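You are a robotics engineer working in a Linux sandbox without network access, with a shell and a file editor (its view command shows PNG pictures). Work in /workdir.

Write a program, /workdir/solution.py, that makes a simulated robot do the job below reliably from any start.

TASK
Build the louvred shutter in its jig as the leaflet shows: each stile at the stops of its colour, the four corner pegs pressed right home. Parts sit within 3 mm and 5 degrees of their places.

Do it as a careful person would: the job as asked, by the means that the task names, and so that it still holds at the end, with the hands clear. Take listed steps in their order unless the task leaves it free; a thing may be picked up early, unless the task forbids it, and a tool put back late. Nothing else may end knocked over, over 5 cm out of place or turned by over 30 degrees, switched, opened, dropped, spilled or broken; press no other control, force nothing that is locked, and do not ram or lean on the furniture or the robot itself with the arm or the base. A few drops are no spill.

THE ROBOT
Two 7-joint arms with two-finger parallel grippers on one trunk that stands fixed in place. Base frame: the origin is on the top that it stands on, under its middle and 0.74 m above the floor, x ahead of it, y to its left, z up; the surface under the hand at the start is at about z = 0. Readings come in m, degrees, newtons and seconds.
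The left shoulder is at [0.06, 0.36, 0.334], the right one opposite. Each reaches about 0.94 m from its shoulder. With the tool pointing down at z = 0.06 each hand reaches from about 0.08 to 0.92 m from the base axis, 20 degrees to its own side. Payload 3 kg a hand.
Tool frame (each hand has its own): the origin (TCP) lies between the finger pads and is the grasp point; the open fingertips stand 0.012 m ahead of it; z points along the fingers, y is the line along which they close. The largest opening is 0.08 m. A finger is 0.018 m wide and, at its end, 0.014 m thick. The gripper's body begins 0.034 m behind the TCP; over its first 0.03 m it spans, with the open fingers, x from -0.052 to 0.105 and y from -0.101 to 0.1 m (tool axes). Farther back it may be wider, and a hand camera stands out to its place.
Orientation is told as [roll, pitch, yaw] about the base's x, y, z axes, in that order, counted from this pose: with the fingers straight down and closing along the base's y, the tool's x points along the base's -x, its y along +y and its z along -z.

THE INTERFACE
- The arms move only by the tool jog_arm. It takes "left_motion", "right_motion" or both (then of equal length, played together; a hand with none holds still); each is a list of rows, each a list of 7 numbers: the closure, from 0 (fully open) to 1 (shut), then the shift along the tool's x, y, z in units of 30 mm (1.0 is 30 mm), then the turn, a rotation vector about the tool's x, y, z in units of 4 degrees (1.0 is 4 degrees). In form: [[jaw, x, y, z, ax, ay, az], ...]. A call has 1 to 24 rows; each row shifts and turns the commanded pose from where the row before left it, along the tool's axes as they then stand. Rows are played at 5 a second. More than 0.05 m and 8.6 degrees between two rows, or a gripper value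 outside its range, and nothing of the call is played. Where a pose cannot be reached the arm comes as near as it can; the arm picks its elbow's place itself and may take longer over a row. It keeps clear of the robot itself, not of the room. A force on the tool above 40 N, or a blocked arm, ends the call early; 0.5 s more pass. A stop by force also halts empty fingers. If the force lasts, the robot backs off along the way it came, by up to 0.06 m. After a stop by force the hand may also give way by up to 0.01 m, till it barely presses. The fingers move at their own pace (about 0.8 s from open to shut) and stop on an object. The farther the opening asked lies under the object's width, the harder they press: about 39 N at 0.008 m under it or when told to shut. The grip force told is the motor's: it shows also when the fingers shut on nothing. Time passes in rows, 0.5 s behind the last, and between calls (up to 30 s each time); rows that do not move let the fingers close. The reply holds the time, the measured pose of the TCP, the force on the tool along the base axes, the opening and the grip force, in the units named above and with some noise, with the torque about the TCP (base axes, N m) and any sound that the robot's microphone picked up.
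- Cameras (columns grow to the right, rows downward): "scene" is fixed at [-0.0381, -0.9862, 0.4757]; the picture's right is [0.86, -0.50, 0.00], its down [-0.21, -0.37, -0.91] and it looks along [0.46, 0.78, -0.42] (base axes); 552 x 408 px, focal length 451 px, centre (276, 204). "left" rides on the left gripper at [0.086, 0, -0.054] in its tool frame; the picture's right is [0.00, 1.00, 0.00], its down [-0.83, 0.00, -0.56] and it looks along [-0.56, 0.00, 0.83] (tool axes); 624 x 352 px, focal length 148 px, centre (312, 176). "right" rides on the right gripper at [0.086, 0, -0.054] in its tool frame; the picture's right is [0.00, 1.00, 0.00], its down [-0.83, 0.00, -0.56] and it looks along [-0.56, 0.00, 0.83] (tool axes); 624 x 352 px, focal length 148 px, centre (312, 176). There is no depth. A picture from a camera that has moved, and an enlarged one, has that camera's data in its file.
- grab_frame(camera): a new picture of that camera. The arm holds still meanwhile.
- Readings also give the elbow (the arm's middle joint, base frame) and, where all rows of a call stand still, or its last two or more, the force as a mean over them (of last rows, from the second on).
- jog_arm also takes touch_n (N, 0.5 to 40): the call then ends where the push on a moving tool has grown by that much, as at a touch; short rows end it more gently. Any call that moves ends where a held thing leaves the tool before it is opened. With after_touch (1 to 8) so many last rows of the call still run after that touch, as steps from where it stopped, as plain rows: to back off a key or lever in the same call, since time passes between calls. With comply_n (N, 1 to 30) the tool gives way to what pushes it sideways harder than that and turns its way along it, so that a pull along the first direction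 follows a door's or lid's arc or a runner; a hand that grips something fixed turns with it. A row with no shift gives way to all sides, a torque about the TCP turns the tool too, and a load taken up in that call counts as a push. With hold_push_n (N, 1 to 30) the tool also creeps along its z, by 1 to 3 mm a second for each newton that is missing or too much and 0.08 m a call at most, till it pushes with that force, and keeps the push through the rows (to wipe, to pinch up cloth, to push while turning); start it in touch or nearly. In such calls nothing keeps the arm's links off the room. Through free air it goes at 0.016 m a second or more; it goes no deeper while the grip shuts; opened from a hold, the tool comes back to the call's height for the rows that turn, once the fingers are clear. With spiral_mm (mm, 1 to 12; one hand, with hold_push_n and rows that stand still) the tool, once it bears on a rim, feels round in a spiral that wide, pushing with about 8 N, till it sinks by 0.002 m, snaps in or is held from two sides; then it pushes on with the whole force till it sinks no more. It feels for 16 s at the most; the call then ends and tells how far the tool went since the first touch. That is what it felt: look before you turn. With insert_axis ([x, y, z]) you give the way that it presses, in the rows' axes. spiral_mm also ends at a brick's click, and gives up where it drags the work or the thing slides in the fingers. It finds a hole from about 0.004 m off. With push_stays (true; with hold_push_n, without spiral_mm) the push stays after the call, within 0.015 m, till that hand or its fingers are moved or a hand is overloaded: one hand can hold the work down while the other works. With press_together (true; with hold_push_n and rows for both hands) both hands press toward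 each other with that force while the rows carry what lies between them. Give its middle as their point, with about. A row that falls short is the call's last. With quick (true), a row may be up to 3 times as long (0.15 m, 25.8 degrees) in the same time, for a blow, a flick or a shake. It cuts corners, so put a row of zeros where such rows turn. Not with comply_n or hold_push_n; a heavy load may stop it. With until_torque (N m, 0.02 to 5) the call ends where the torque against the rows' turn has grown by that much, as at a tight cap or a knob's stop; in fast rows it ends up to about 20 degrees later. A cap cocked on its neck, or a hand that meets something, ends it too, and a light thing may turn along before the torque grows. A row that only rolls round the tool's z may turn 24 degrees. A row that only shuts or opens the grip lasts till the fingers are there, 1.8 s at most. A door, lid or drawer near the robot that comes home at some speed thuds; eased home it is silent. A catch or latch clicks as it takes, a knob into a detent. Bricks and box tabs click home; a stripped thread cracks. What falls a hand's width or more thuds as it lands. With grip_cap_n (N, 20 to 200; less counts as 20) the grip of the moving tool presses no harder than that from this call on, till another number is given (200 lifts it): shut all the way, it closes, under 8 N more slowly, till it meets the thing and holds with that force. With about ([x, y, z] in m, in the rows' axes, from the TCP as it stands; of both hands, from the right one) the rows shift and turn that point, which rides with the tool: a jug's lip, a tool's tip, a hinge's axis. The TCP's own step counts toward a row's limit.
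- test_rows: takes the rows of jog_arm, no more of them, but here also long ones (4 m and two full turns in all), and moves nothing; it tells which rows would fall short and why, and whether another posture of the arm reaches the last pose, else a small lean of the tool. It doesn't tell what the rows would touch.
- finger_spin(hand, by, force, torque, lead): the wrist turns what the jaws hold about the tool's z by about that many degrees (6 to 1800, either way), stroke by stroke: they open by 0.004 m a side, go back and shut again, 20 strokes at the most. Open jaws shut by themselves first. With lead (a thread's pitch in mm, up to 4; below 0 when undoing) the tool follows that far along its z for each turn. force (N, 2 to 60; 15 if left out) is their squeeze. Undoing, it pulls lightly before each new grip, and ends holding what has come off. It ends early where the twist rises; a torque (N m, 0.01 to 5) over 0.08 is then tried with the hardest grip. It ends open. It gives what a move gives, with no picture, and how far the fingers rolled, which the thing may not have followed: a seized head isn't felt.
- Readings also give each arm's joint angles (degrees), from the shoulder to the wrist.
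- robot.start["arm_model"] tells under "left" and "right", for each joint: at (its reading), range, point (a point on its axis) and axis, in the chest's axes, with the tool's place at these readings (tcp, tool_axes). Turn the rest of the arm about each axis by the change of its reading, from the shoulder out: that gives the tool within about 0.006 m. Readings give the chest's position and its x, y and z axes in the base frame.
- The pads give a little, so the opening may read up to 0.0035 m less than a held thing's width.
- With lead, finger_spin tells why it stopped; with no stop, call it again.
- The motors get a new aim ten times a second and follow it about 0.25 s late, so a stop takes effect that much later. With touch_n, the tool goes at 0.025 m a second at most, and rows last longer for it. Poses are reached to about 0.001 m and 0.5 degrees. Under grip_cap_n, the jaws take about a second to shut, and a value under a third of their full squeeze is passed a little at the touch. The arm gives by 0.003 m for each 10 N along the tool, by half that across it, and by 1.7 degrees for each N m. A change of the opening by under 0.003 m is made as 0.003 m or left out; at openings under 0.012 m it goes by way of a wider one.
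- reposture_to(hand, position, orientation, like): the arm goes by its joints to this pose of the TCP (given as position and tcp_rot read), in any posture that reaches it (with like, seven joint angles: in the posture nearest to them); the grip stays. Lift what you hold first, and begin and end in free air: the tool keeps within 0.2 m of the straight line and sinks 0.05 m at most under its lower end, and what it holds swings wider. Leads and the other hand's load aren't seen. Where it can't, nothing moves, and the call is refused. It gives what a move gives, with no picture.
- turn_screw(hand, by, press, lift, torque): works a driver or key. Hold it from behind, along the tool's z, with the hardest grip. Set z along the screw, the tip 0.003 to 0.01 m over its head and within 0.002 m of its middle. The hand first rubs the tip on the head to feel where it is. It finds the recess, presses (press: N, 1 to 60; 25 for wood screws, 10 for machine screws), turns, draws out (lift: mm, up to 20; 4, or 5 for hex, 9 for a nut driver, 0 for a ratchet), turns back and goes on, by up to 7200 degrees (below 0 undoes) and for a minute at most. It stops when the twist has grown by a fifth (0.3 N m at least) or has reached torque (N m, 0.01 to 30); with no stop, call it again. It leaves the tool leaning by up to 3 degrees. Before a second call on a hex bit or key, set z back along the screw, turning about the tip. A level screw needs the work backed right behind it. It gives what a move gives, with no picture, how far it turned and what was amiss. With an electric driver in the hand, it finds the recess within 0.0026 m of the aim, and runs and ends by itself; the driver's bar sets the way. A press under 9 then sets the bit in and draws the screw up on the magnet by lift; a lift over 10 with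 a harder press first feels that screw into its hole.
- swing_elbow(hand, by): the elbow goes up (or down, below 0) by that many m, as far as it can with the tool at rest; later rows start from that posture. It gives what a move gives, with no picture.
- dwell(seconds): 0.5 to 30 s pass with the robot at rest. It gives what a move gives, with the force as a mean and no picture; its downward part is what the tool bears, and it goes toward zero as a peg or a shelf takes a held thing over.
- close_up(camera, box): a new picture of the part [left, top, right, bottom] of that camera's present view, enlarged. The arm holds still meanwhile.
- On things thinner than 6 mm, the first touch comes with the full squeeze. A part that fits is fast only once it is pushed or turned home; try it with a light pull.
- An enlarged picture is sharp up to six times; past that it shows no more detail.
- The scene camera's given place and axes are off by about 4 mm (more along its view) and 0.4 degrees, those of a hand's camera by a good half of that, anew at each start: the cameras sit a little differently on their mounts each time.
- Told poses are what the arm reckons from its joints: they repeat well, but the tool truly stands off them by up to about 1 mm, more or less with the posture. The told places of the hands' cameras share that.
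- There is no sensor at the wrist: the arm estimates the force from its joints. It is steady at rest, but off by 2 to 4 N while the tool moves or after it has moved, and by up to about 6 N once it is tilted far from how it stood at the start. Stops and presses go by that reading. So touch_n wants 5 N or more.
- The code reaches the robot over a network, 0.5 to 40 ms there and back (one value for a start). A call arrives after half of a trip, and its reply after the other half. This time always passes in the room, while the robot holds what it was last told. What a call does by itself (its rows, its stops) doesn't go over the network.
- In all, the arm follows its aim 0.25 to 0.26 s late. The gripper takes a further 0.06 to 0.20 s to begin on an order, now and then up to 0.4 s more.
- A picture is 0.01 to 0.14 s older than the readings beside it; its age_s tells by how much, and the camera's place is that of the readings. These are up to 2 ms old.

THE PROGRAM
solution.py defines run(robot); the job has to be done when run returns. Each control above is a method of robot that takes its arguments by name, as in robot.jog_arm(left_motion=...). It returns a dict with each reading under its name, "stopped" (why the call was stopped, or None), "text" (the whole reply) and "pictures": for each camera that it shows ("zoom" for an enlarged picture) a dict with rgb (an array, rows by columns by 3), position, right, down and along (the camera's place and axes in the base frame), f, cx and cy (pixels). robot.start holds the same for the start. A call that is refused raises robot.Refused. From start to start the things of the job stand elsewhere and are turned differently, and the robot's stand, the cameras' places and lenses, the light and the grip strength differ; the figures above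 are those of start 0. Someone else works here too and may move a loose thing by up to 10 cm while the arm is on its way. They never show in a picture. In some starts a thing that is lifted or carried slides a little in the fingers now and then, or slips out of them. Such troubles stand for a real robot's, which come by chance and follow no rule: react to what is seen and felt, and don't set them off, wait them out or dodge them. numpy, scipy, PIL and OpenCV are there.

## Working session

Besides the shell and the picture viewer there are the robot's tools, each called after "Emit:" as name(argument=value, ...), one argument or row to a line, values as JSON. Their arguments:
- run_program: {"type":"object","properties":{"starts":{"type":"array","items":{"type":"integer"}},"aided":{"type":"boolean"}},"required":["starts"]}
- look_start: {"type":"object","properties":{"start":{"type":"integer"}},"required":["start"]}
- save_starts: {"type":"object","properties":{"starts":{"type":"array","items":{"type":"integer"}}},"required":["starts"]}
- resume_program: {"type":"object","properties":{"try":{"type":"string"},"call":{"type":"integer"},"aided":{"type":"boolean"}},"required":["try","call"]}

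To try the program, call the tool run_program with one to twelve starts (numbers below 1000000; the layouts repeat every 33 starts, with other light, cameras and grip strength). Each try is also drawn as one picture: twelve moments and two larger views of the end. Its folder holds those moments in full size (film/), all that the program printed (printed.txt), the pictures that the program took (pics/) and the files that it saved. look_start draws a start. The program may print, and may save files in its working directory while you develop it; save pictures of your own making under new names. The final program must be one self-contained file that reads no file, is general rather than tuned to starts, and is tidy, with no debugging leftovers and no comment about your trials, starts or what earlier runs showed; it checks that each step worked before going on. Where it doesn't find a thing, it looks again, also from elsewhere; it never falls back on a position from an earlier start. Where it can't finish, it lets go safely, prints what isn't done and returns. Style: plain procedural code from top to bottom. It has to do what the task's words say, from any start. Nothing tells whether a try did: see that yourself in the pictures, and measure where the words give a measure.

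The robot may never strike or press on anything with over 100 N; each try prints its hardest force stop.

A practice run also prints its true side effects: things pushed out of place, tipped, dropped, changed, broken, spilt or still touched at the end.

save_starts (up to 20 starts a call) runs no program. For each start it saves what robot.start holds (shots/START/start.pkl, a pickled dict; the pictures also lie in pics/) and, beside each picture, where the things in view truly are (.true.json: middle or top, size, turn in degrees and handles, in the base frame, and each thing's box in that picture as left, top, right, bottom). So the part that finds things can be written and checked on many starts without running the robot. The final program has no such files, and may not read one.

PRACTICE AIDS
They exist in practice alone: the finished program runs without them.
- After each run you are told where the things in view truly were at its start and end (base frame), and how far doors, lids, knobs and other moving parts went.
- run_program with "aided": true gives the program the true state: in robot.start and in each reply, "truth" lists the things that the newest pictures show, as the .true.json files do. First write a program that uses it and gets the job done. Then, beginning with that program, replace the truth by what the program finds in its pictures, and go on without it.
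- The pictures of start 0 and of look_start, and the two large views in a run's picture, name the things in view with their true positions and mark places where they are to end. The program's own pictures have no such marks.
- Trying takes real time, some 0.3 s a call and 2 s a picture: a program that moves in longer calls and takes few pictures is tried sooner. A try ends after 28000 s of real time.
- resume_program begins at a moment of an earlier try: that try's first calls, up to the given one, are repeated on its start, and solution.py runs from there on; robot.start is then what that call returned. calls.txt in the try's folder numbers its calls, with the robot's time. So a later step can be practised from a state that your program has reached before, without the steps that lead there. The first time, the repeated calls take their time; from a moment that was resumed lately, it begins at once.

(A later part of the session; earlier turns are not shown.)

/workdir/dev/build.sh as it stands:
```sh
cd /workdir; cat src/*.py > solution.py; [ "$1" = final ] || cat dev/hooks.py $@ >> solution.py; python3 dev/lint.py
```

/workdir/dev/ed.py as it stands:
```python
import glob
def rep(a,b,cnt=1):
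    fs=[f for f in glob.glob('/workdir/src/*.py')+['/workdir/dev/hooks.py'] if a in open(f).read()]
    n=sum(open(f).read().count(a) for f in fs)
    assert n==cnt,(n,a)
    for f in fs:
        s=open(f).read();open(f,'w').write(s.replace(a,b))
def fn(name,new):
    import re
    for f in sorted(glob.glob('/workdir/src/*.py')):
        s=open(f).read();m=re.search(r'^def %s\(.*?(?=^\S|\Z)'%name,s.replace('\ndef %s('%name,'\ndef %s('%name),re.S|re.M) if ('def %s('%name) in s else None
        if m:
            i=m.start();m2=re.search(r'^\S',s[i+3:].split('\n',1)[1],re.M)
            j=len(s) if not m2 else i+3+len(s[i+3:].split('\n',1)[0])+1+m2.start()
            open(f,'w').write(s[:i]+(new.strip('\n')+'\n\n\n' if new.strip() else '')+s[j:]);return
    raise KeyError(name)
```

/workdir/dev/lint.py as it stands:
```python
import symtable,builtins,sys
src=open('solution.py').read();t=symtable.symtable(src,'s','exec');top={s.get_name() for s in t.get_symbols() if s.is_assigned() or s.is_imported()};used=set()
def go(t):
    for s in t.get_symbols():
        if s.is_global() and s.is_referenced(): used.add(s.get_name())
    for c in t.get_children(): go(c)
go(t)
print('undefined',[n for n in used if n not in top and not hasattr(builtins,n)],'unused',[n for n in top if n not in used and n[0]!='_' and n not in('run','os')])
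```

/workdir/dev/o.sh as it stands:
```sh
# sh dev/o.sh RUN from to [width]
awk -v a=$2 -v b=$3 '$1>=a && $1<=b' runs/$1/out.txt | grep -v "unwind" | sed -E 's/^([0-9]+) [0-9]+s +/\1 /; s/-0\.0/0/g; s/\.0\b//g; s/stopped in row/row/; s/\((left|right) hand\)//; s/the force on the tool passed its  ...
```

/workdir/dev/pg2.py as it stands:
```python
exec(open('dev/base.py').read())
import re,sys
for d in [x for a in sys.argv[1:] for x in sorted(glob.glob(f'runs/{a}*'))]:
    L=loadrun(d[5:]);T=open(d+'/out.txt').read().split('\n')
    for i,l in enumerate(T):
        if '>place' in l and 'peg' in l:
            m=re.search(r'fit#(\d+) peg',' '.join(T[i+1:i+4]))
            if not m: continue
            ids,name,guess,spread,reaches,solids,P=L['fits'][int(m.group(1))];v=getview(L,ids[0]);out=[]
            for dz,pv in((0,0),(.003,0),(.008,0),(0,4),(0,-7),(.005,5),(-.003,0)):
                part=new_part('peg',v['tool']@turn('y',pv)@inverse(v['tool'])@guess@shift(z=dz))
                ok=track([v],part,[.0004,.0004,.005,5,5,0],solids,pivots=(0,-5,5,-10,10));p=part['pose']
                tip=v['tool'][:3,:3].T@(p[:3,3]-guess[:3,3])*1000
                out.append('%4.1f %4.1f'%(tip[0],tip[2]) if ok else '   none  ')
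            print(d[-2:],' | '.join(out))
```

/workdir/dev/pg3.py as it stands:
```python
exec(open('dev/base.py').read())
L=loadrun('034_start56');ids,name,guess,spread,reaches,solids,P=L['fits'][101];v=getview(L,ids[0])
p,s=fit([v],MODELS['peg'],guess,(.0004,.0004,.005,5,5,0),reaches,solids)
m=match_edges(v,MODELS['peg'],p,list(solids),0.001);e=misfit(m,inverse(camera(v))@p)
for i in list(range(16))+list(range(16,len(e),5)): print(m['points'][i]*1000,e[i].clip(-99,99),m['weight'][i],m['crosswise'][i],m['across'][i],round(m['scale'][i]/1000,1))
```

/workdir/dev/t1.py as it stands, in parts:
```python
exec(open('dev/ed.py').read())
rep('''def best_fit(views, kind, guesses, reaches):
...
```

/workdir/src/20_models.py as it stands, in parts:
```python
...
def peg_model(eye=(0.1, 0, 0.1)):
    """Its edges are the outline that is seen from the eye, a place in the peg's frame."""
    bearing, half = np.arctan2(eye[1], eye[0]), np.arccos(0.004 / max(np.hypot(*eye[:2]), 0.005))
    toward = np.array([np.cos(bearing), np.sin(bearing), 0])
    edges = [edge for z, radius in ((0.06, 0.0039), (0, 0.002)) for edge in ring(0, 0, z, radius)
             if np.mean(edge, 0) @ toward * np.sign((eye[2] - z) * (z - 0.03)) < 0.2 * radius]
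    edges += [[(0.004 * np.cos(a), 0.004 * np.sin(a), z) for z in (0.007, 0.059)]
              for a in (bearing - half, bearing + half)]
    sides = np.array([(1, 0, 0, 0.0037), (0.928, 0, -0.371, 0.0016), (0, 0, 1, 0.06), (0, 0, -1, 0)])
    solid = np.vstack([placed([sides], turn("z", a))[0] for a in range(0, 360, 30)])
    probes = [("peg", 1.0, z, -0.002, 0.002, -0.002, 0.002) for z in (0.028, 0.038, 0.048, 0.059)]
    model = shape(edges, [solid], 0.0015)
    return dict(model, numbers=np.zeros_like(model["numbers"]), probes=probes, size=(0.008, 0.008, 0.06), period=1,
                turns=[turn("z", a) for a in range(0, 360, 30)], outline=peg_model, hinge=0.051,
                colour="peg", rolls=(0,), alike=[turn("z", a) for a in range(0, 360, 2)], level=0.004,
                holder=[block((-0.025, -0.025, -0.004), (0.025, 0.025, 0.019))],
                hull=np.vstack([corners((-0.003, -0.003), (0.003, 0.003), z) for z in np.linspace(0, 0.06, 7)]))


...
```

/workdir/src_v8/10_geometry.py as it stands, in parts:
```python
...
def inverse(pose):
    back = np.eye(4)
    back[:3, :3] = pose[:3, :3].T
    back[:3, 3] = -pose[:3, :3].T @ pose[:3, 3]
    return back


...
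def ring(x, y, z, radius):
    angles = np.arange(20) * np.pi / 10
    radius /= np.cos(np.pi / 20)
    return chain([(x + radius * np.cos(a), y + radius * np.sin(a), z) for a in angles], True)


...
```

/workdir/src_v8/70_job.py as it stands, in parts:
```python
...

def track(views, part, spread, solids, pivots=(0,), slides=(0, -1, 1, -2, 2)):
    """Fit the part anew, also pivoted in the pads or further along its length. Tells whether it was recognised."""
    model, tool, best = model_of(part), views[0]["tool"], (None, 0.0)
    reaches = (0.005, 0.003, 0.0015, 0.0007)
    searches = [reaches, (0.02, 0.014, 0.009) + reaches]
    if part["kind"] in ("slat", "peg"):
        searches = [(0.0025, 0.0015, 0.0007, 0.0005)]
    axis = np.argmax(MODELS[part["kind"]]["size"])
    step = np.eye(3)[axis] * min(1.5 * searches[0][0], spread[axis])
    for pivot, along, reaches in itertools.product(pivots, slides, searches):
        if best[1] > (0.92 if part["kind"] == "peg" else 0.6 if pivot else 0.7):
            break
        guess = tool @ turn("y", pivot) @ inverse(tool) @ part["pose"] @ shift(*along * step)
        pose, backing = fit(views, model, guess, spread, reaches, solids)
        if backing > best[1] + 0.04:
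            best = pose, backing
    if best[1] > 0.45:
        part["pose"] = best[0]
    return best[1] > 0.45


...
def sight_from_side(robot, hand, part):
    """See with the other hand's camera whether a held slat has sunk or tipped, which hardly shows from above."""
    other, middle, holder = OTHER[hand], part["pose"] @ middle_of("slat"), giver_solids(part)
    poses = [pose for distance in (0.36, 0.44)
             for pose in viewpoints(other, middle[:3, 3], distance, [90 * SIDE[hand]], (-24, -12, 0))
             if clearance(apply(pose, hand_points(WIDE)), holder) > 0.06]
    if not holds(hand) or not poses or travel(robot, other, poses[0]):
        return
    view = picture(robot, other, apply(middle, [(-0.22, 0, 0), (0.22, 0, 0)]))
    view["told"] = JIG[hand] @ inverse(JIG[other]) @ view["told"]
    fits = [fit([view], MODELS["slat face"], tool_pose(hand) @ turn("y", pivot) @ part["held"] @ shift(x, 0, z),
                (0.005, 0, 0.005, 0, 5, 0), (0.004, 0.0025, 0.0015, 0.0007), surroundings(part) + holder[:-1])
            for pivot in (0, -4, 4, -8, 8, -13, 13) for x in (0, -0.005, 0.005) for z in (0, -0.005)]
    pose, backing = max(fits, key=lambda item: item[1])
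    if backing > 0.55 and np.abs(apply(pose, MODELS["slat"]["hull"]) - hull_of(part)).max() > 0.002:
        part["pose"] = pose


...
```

```bash
cd /workdir && python3 - <<'E'
exec(open('dev/ed.py').read())
rep("for z in (0, -0.005)]","for z in (0, -0.005, -0.01)]")
rep("slides=(0, -1, 1, -2, 2)):","slides=(0, -1, 1, -2, 2, -3)):")
s=open('dev/pg2.py').read().replace("(-.003,0)):","(-.003,0),(.011,0),(.013,0)):")
open('dev/pg2.py','w').write(s)
E
python3 dev/pg2.py 035_start6[02-5]; sh dev/o.sh 035_start64 538 612 160 | grep -v "unwind\|play . 6"
```

```text
60 -0.9 -0.3 | -0.9 -0.3 | -0.9 -0.3 | -0.9 -0.3 | -0.9 -0.3 | -0.9 -0.3 | -0.9 -0.3 | -0.9 -0.3 | -0.9 -0.3
60 -0.7 -0.1 | -0.7 -0.1 | -0.7 -0.1 | -0.6 -0.1 | -0.7 -0.1 | -0.6 -0.1 | -0.7 -0.0 | -0.7 -0.1 | -0.7 -0.1
60 -0.8  0.0 | -0.8  0.0 | -0.8  0.0 | -0.7  0.0 | -0.8  0.0 | -0.7  0.0 | -0.8  0.0 | -0.7 -0.0 | -0.8  0.0
60 -0.7  0.1 | -0.6  0.0 | -0.7  0.1 | -0.7  0.1 | -0.9  0.3 | -0.7  0.1 | -0.7  0.1 | -0.6  0.0 | -0.7  0.0
62 -0.4 -0.0 | -0.4 -0.0 | -0.4 -0.1 | -0.4 -0.1 | -0.4 -0.0 | -0.4 -0.1 | -0.4 -0.0 | -0.4 -0.0 | -0.4 -0.1
62 -0.4 -0.0 | -0.4 -0.0 | -0.4 -0.0 | -0.5 -0.0 | -0.5  0.0 | -0.4 -0.0 | -0.5 -0.0 | -0.5 -0.0 | -0.4 -0.0
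62 -0.3  0.5 | -0.3  0.5 | -0.3  0.5 | -0.3  0.5 | -0.4  0.6 | -0.3  0.5 | -0.3  0.5 | -0.3  0.5 | -0.3  0.5
62 -0.5  0.6 | -0.4  0.6 | -0.5  0.6 | -0.5  0.6 | -0.9  1.0 | -0.5  0.6 | -0.5  0.6 | -0.5  0.6 | -0.5  0.6
63 -0.5  0.2 | -0.5  0.2 | -0.5  0.1 | -0.5  0.2 | -0.5  0.1 | -0.5  0.2 | -0.5  0.2 | -0.5  0.1 | -0.5  0.2
63 -0.6 -0.3 | -0.6 -0.3 | -0.6 -0.3 | -0.6 -0.3 | -0.6 -0.3 | -0.6 -0.3 | -0.6 -0.3 | -0.6 -0.3 | -0.6 -0.3
63 -0.6 -0.1 | -0.6 -0.1 | -0.6 -0.1 | -0.6 -0.1 | -0.6 -0.1 | -0.6 -0.1 | -0.6 -0.1 | -0.6 -0.1 | -0.6 -0.1
63 -0.1  0.3 | -0.1  0.3 | -0.1  0.3 | -0.1  0.3 | -0.3  0.5 | -0.1  0.3 | -0.1  0.3 | -0.1  0.3 | -0.1  0.3
64 -0.7 -0.9 | -0.7 -0.9 | -0.7 -0.9 | -0.8 -0.9 | -0.7 -1.0 | -0.8 -0.9 | -0.7 -0.9 | -0.7 -0.9 | -0.7 -1.0
64 -3.0 -2.2 | -3.7 -3.2 | -3.9 -3.4 | -3.7 -2.9 | -4.7 -3.9 | -3.5 -2.9 | -3.1 -2.4 | -3.8 -3.3 | -3.6 -3.0
64 -0.5 -0.4 | -0.5 -0.4 | -0.5 -0.4 | -0.5 -0.4 | -0.5 -0.4 | -0.5 -0.4 | -0.5 -0.4 | -0.5 -0.4 | -0.5 -0.4
64 -0.5 -0.3 | -0.5 -0.3 | -0.5 -0.3 | -0.5 -0.3 | -0.6 -0.2 |  1.0  0.5 |  0.9  0.6 | -0.5 -0.3 | -0.5 -0.3
65 -0.7 -0.0 | -0.7 -0.0 | -0.7 -0.0 | -0.7 -0.0 | -0.7 -0.0 | -0.7 -0.0 | -0.7 -0.0 | -0.7 -0.0 | -0.7 -0.0
65 -0.4 -0.2 | -0.4 -0.2 | -0.4 -0.2 | -0.4 -0.2 | -0.4 -0.2 | -0.3 -0.2 | -0.4 -0.2 | -0.4 -0.2 | -0.4 -0.2
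65 -0.8 -0.3 | -0.8 -0.3 | -0.8 -0.3 | -0.8 -0.3 | -0.8 -0.4 | -0.8 -0.3 | -0.8 -0.3 | -0.8 -0.3 | -0.8 -0.3
65 -0.7  0.0 | -0.7 -0.0 | -0.7  0.0 | -0.7  0.0 | -0.7  0.1 | -0.7  0.0 | -0.7  0.0 | -0.6 -0.0 | -0.7  0.0
538 play r 9 [432.1 180.5 127.5 0 0 55.4] err (-0.5 -0.5 -0.9 0 -0.1 0.1) F [-0.8, -1.1, 0.7] o 0   
538 <press_peg True
538 <install True
538 >install  14
538 >choose_grip peg[309.5 -484 4 0 0 0] [-97 150 15 0 0 0]
538 <choose_grip <right,[0 0 51.8 0 12 0],[0 0 0 0 0 90]>
538 >pick  right peg[309.5 -484 4 0 0 0] [0 0 51.8 0 12 0]
540 play r 30 [309.5 -484 90.8 0 12 0] err (-0.4 -0.3 -0.1 -0.2 0.1 0) F [0.2, -1.2, -0.4] o 20.1   q[ -2  -7 -26 170 -19  28 -10]
541 fit#101 peg [541] [309.7 -484.5 4 0.1 -1.2 0] d (0.2 -0.6 0 0.1 -1.2 0) sup 1.00
542 play r 7 [308.5 -484.6 76.8 0 12 0] err (-0.1 -0.3 0.8 -0.2 0.1 0) F [0.1, -1.2, 1] o 20.1 {'touch_n': 12}  
545 settled (-0.1 -0.4 -0.5 0.5 -0.1 0)
546 play r 9 [308.5 -484.6 55.8 0 12 0] err (-0.1 -0.3 0.2 0.5 -0.1 0) F [0, -1.8, 0.5] o 20.1 {'touch_n': 12}  
547 play r 4 [308.5 -484.6 55.8 0 12 0] err (-0.1 -0.3 0.2 0.5 -0.1 0) F [0.2, -1.9, 0.6] o 8.1   
548 play r 10 [308.5 -484.6 101.8 0 12 0] err (-0.6 -0.3 0.7 0.5 -0.1 0) F [-0.5, -0.1, 0.5] o 8.1   
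548 <pick True
548 >place  right peg[308 -484.7 50.5 0 0 0] [-97 150 15 0 0 0] [0 0 0 0 0 90]
549 play r 46 [238.3 180.2 128.4 0.5 11.8 90.1] err (192.5 -504.9 0.6 -0.4 -0.2 -60.8) F [0.7, -1.7, 1.1] o 0  row 16 : the held thing left the tool q[ 20  -1 -
549 TRAVELFAIL row 16 : the held thing left the tool; the commanded pose is now the measured one [238.3 180.2 128.4 0.5 11.8 90.1]
549 <place False
550 play r 4 [430.8 -324.7 129 0.1 12 29.2] err (0.1 -0.1 0 0.1 0 0) F [0.6, -1.5, 1.2] o 13   
551 play r 9 [438.1 -320.7 168.1 0.1 12 29.2] err (0.3 0 0.3 0.1 0 0) F [0.3, -2.5, -1] o 13   
551 >search  peg[430.9 -324.8 77 -0.4 0.1 29.2]
551 >spot_fallen  right peg 0.4309 -0.3248
552 play r 20 [430.5 -248.4 247.1 0 6 -90] err (0.7 -0.4 0 0.1 0 -0.1) F [0.3, -1.1, 1] o 80   q[ 10 -22   5 156  11  45  97]
554 play r 16 [354.5 -325.2 247.1 0 6 0] err (0 0.2 -0.1 0.2 0 -0.2) F [0.5, -1.4, 0.9] o 80   q[ 19 -37 -14 165  -8  58  14]
556 play r 20 [469.5 -390.9 247.1 0 6 120] err (0.1 -0.1 0 -0.1 0.2 -0.1) F [-0.7, -1.3, 0] o 80   q[  39  -24  -42  151  -29   47 -102]
557 fit#102 BEST of 8 [553, 555, 557] <peg[426 -339.8 4.6 92.6 -89.2 156.6],0.9182>
558 play r 20 [400 -360 200 0 15 0] err (0.6 0.1 0.1 0.1 -0.1 0.1) F [-0.3, -2.4, 1.6] o 80   q[ 24 -17 -25 155  -8  56   6]
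560 play r 16 [436.6 -289.7 130.3 0 6 -90] err (0.1 -0.5 -0.2 0 0.2 -0.1) F [1.3, -1.9, 0.1] o 80   q[ -1  -4  12 160  16  24  86]
562 play r 16 [414.6 -311.9 130.3 0 6 0] err (0.1 -1 0.4 -0.1 0.2 -0.1) F [-0.4, -1.4, 0.5] o 80   q[  1  -6   6 160   3  32   6]
564 play r 20 [447.8 -330.8 130.3 0 6 120] err (-0.4 -1.3 -0.3 0 0.1 -0.3) F [0, -1.2, 1] o 80   q[   4   -3    0  160  -15   22 -102]
565 fit#103 BEST of 12 [561, 563, 565, 553] <peg[425.7 -340 4.2 10.5 -89.9 -121.4],0.8625>
565 <spot_fallen None
565 <search None
565 >choose_grip peg[425.7 -340 4.2 10.5 -89.9 -121.4] [-97 150 15 0 0 0]
565 <choose_grip <right,[9 0 19 180 90 0],[372.7 -21.2 180.1 -27.2 -41.6 -71.1]>
565 >pick  right peg[425.7 -340 4.2 10.5 -89.9 -121.4] [9 0 19 180 90 0]
566 play r 11 [432.5 -322.4 70 0 -0.1 69.1] err (0.5 -1 -0.4 -0.2 0.1 -0.1) F [1, -1.4, 1.8] o 20.1   
567 fit#104 peg [567] [425.7 -340 3.7 23.2 -90 -134.2] d (-0.1 0 -0.4 -0.1 0 -0.1) sup 1.00
568 play r 12 [432.5 -322.3 33.8 0 0 69] err (0.1 -1 -0.5 -0.1 0.1 0) F [-0.8, -2.5, 1.6] o 20.1 {'touch_n': 12}  
570 settled (-0.3 -0.1 -0.2 -0.1 0.1 0)
571 play r 21 [432.5 -322.3 9.8 0 0 69] err (0.2 0 3 0 0.1 0) F [-0.7, -2.6, 0.1] o 20.1 {'touch_n': 6} row 19 : LIMIT at 40 N 
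572 play r 4 [432.7 -322.3 12.8 0.1 0 69] err (0 0 0 -0.1 0 0) F [-0.5, -2.6, 0] o 6.8   
573 play r 11 [432.7 -322.3 62.8 0.1 0 69] err (0.3 0.5 -0.7 -0.1 0 0) F [-1.4, -1, 0.2] o 6.8   
573 <pick True
574 play r 20 [379.5 -14.1 198.7 27.2 -41.6 71.1] err (-0.1 -0.6 -1.7 -0.2 -0.1 0.2) F [1.5, -1, -0.1] o 6.8   q[   4    0   33  146   75   48 -106]
575 fit#105 peg [575] [372.6 -23.1 179 -27.2 -42.3 -70.8] d (-0.1 -1.3 0.7 -0.5 0 0.2) sup 0.93
575 >choose_grip peg[372.6 -23.1 179 -37.8 -33.6 -53.7] [-97 150 15 0 0 0]
575 <choose_grip <left,[0 0 52.8 0 26 90],[0 0 0 0 0 -120]>
575 >pick  left peg[372.6 -23.1 179 -37.8 -33.6 -53.7] [0 0 52.8 0 26 90]
576 play l 18 [393.2 39.7 236.7 -56.4 48.3 -12.1] err (1.1 -0.5 -1 0.1 -0.1 0.3) F [0.6, 1.2, -0.6] o 20.1   q[ 10   9  12 134  63  81   0]
577 fit#106 peg [577] [372.3 -22.7 178.6 -37.8 -33.5 -53.8] d (-0.2 0.5 -0.5 0.1 0 -0.1) sup 0.97
578 play l 7 [389.7 30 227.2 -56.3 48.4 -12] err (1.8 -0.1 -1.1 0 -0.1 0.4) F [0.2, 1.1, -0.7] o 20.1 {'touch_n': 12}  
581 settled (-0.3 0.6 0 0 -0.1 -0.1)
582 play l 9 [384.8 15 213.3 -56.3 48.4 -12] err (-0.2 0.8 0 0 -0.1 -0.1) F [0.8, 0.9, -1] o 20.1 {'touch_n': 12}  
583 play l 4 [384.8 15 213.3 -56.3 48.4 -12] err (0 0.7 0 -0.2 0.4 -0.1) F [1.4, 0.2, 0.2] o 7.7   
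584 play r 4 [379.5 -14.1 198.7 27.2 -41.6 71.1] err (-0.4 -0.4 -1.5 -0.2 -0.2 0.2) F [1.6, -0.4, -0.3] o 13.9   
585 play r 9 [389.2 -42.4 225.2 27.2 -41.6 71.1] err (-0.2 -0.3 -1.2 -0.2 -0.2 0.2) F [0.4, -1.5, 0.4] o 13.9   
586 play l 11 [396.6 50.7 246.3 -56.3 48.4 -12] err (-0.5 0 -0.5 -0.2 0.4 -0.1) F [1, 0, -1.7] o 7.7   
587 play r 18 [420 -520 320 0 15 0] err (-0.6 -0.1 -0.4 -0.1 -0.3 -0.1) F [0.4, -1, -0.6] o 13.9   q[-44 -19  21 138   1  74 -25]
587 <pick True
587 >place  left peg[383.4 12.6 210.8 -37.8 -33.5 -53.8] [-97 150 15 0 0 0] [0 0 0 0 0 -120]
588 play l 19 [238 180.2 129.4 0 26.4 -29.8] err (-1 0.5 0 0 0.4 0) F [0.2, -1.1, 0.1] o 7.7   q[ 21 -12  23 165  13  54   2]
589 fit#107 peg [589] [235.5 182.4 76.1 -2.2 0.2 -120] d (-0.9 1.5 -0.1 1.1 1.4 0) sup 0.91
589 fit#108 peg [589] [235.5 182.3 76 -2.2 0.1 -120] d (-0.9 1.5 3.6 1.1 1.4 0) sup 0.92
589 fit#109 peg [589] [235.8 182.1 80.8 -1.8 0 -120] d (-0.6 1.3 0.9 0.8 1.2 0) sup 0.75
589 fit#110 peg [589] [236.3 181.9 73.6 -1.2 0.1 -120] d (-0.1 1 5 0.6 0.6 0) sup 0.33
589 fit#111 peg [589] [234.6 183.2 85.8 -3.7 0.8 -120] d (-1.9 2.4 2.1 2.4 2.4 0) sup 0.64
589 fit#112 peg [589] [239.9 179.4 76.9 3.6 -0.3 -120] d (-0.5 0.8 0.6 0.3 1 0) sup 0.92
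589 fit#113 peg [589] [239.8 179.4 76.8 3.4 -0.2 -120] d (-0.9 1 4.2 0.5 1.1 0) sup 1.00
589 fit#114 cover strip [589] [238.5 30.7 46.9 0 0.1 -90] d (0.6 0.3 0 0 0 0) sup 0.86
594 settled (0.1 -0.3 0.3 0.1 0.2 0)
595 play l 16 [238.4 180.2 78.8 0.1 30.3 -29.8] err (0 -0.3 31 0.1 0.2 0) F [-0.5, -0.5, 0.1] o 7.7 {'touch_n': 8} row 4 : TOUCH 
601 play l 14 [238.2 179.8 78.8 0.1 30.3 -29.8] err (-0.2 0.4 30.8 0.1 0.2 0.3) F [-0.3, -1.7, 0.2] o 7.7 {'touch_n': 8} row 3 : TOUCH 
607 play l 14 [238.3 179.6 78.8 0.1 30.3 -29.8] err (-0.7 -0.1 31 -0.1 -0.1 -0.1) F [0.1, -1.1, 0.8] o 7.7 {'touch_n': 8} row 3 : TOUCH 
608 play l 9 [238.4 180.1 128.8 0.1 30.3 -29.8] err (-0.2 -0.1 -0.5 -0.1 -0.1 -0.1) F [-0.1, -0.6, -0.8] o 7.7   
609 fit#115 peg [609] [236.1 181.8 75.3 -2.9 0.1 -120.1] d (-2.4 1.3 -0.4 1.6 2.6 0) sup 0.78
609 fit#116 peg [609] [235.2 182.4 75 -4.3 0.2 -120.1] d (-3.4 1.9 3.1 2.3 3.7 0) sup 1.00
609 fit#117 cover strip [609] [238.2 30.3 46.9 0 0.1 -90] d (0.3 -0.1 0 0 0 0) sup 0.98
```

```bash
cd /workdir && python3 - <<'E'
exec(open('dev/ed.py').read())
rep("""    edges += [[(0.004 * np.cos(a), 0.004 * np.sin(a), z)""","""    edges += [edge for edge in ring(0, 0, 0.006, 0.004)
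              if 0.004 < np.mean(edge, 0)[:2] @ eye[:2] / 0.004 < 0.002 + eye[2] / 3]
    edges += [[(0.004 * np.cos(a), 0.004 * np.sin(a), z)""")
s=open('dev/pg2.py').read().replace("print(d[-2:],","print(d[-2:],'%3.0f'%np.degrees(np.arcsin((inverse(v['tool'])@guess)[0,2])),")
s=s.replace("            print(d","            if len(set(out))>1 and ('   none  ' in out or np.ptp([np.float64(o.split()) for o in out],axis=0).max()>0.6) or abs(float(out[0].split()[0])+.6)>.7 or (inverse(v['tool'])@guess)[0,2]>.25: print(d")
open('dev/pg3.py','w').write(s)
E
python3 dev/pg3.py 034 035
```

```text
35  22 -0.5  0.1 | -0.5  0.1 | -0.5  0.1 | -0.4 -0.0 | -0.8  0.3 | -0.5  0.1 | -0.5  0.1 | -0.5  0.1 | -0.5  0.1
40  30 -0.3 -0.7 | -0.3 -0.7 | -0.3 -0.8 | -0.4 -0.7 | -0.7 -0.4 | -0.3 -0.7 | -0.4 -0.7 | -0.3 -0.7 | -0.3 -0.7
40  22 -0.4 -0.3 | -0.4 -0.4 | -0.4 -0.3 | -0.5 -0.3 | -0.7 -0.2 | -0.4 -0.4 | -0.4 -0.4 | -0.4 -0.4 | -0.4 -0.4
43  30  1.1 -0.7 |  1.2 -0.8 |  1.2 -0.8 |  1.2 -0.8 |  0.9 -0.5 |  1.2 -0.8 |  1.1 -0.7 |  1.2 -0.8 |  1.2 -0.8
43  22 -0.6 -0.7 | -0.5 -0.7 | -0.5 -0.7 | -0.6 -0.7 | -0.7 -0.6 | -0.5 -0.7 | -0.6 -0.7 | -0.5 -0.7 | -0.5 -0.7
46  22 -0.5  0.6 | -0.5  0.5 | -0.5  0.6 | -0.4  0.5 | -0.8  0.9 | -0.3  0.4 | -0.5  0.6 | -0.5  0.6 | -0.5  0.6
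48  22 -0.4 -0.2 | -0.3 -0.2 | -0.4 -0.2 | -0.2 -0.3 | -0.6  0.1 | -0.3 -0.2 | -0.4 -0.2 | -0.3 -0.2 | -0.3 -0.3
49  18 -0.6 -0.3 | -0.6 -0.3 | -0.6 -0.3 | -0.6 -0.3 | -0.8 -0.2 | -0.6 -0.3 | -0.6 -0.3 | -0.6 -0.3 | -0.6 -0.3
54  22 -0.7 -0.2 | -0.7 -0.2 | -0.6 -0.2 | -0.6 -0.3 | -0.9  0.0 | -0.7 -0.2 | -0.7 -0.2 | -0.6 -0.3 | -0.7 -0.2
55  22 -0.5  0.4 | -0.5  0.4 | -0.5  0.4 | -0.6  0.4 | -0.8  0.7 | -0.5  0.4 | -0.6  0.4 | -0.5  0.4 | -0.5  0.4
56  18  3.0 -0.5 |  3.1 -0.6 |  3.0 -0.5 |  3.0 -0.5 |  3.0 -0.5 |  3.0 -0.5 |  3.0 -0.5 |  3.0 -0.5 |  3.1 -0.6
56  -0  6.3 -0.2 |  6.3 -0.2 |  6.3 -0.2 |  6.3 -0.2 |  6.3 -0.2 |  6.3 -0.2 |  6.3 -0.2 |  6.3 -0.2 |  6.3 -0.2
56 -17 -3.2  0.2 | -3.2  0.2 | -3.2  0.2 | -3.2  0.2 | -3.3  0.3 | -3.2  0.2 | -3.2  0.2 | -3.2  0.2 | -3.2  0.2
56  22 -0.8 -0.3 | -0.8 -0.3 | -0.8 -0.3 | -0.7 -0.4 | -1.2  0.0 | -0.8 -0.3 | -0.9 -0.2 | -0.8 -0.3 | -0.8 -0.3
57  22 -0.6 -0.2 | -0.6 -0.3 | -0.6 -0.2 | -0.6 -0.2 | -0.8 -0.1 | -0.6 -0.3 | -0.6 -0.2 | -0.6 -0.3 | -0.5 -0.3
58  22 -0.5 -0.5 | -0.5 -0.5 | -0.5 -0.5 | -0.5 -0.5 | -0.7 -0.4 | -0.5 -0.5 | -0.5 -0.5 | -0.5 -0.5 | -0.5 -0.5
59   0 -0.4  0.4 | -0.4  0.4 | -0.4  0.4 | -0.4  0.4 | -0.4  0.4 | -0.4  0.4 | -0.4  0.4 | -0.4  0.4 |  1.0 -1.4
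59  22 -0.7 -0.6 | -0.6 -0.7 | -0.6 -0.7 | -0.6 -0.7 | -0.9 -0.6 | -0.7 -0.6 | -0.7 -0.6 | -0.6 -0.7 | -0.7 -0.6
60  22 -0.7  0.1 | -0.7  0.0 | -0.7  0.0 | -0.8  0.1 | -1.0  0.3 | -0.7  0.0 | -0.7  0.1 | -0.7 -0.0 | -0.7  0.0
61  22 -0.5  0.5 | -0.5  0.5 | -0.5  0.5 | -0.5  0.6 | -0.9  0.9 | -0.5  0.5 | -0.5  0.6 | -0.5  0.5 | -0.5  0.5
62   0 -0.4 -0.0 | -0.4 -0.0 | -0.4 -0.0 | -0.4 -0.1 | -3.5  3.7 | -0.4 -0.1 | -0.4 -0.0 | -0.4 -0.0 | -0.4 -0.1
62  22 -0.5  0.6 | -0.5  0.6 | -0.5  0.6 | -0.6  0.6 | -0.9  1.0 | -0.5  0.6 | -0.6  0.6 | -0.5  0.6 | -0.5  0.6
63  22 -0.2  0.3 | -0.2  0.3 | -0.2  0.3 | -0.1  0.3 | -0.3  0.5 | -0.1  0.2 | -0.2  0.3 | -0.1  0.3 | -0.1  0.2
64  26 -0.5 -0.5 | -0.7 -0.4 | -0.5 -0.5 | -0.6 -0.5 | -0.9 -0.2 | -0.5 -0.5 | -0.5 -0.5 | -0.5 -0.6 | -0.5 -0.6
64  22 -0.6 -0.3 | -0.6 -0.4 | -0.6 -0.3 | -0.6 -0.3 | -0.8 -0.2 | -0.6 -0.3 | -0.6 -0.3 | -0.6 -0.3 | -0.6 -0.3
65  22 -0.8  0.0 | -0.7 -0.0 | -0.8 -0.0 | -0.7 -0.1 | -1.0  0.2 | -0.6 -0.1 | -0.8  0.0 | -0.7 -0.0 | -0.7 -0.0
66  22 -0.6  0.5 | -0.6  0.5 | -0.6  0.5 | -0.6  0.6 | -0.9  0.9 | -0.6  0.5 | -0.6  0.6 | -0.6  0.5 | -0.6  0.5
67  -0  0.8 -0.2 |  0.8 -0.2 |  0.8 -0.3 |  0.8 -0.3 |  0.8 -0.2 |  0.8 -0.3 |  0.8 -0.3 |  0.8 -0.2 |  0.8 -0.2
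67  22 -0.5  0.2 | -0.5  0.2 | -0.5  0.2 | -0.4  0.2 | -0.7  0.5 | -0.4  0.1 | -0.6  0.3 | -0.5  0.2 | -0.5  0.2
68  22 -0.7 -0.3 | -0.7 -0.3 | -0.7 -0.3 | -0.6 -0.4 | -1.0  0.0 | -0.6 -0.4 | -0.8 -0.3 | -0.7 -0.3 | -0.8 -0.3
69  22 -0.6  0.6 | -0.5  0.5 | -0.6  0.6 | -0.4  0.4 | -0.9  0.9 | -0.4  0.4 | -0.6  0.6 | -0.6  0.6 | -0.5  0.5
70  22 -0.7  0.0 | -0.6  0.0 | -0.7  0.0 | -0.5 -0.1 | -1.1  0.4 | -0.7  0.0 | -0.7  0.1 | -0.7  0.1 | -0.7  0.0
```

```bash
cd /workdir && sh dev/build.sh && rm -rf src_v8 && cp -r src src_v8 && python3 -c "import solution" && rm -f out.txt; df -h /workdir | tail -1
```

```text
undefined [] unused []
/dev/vda        252G  4.9G   77G   7% /
```

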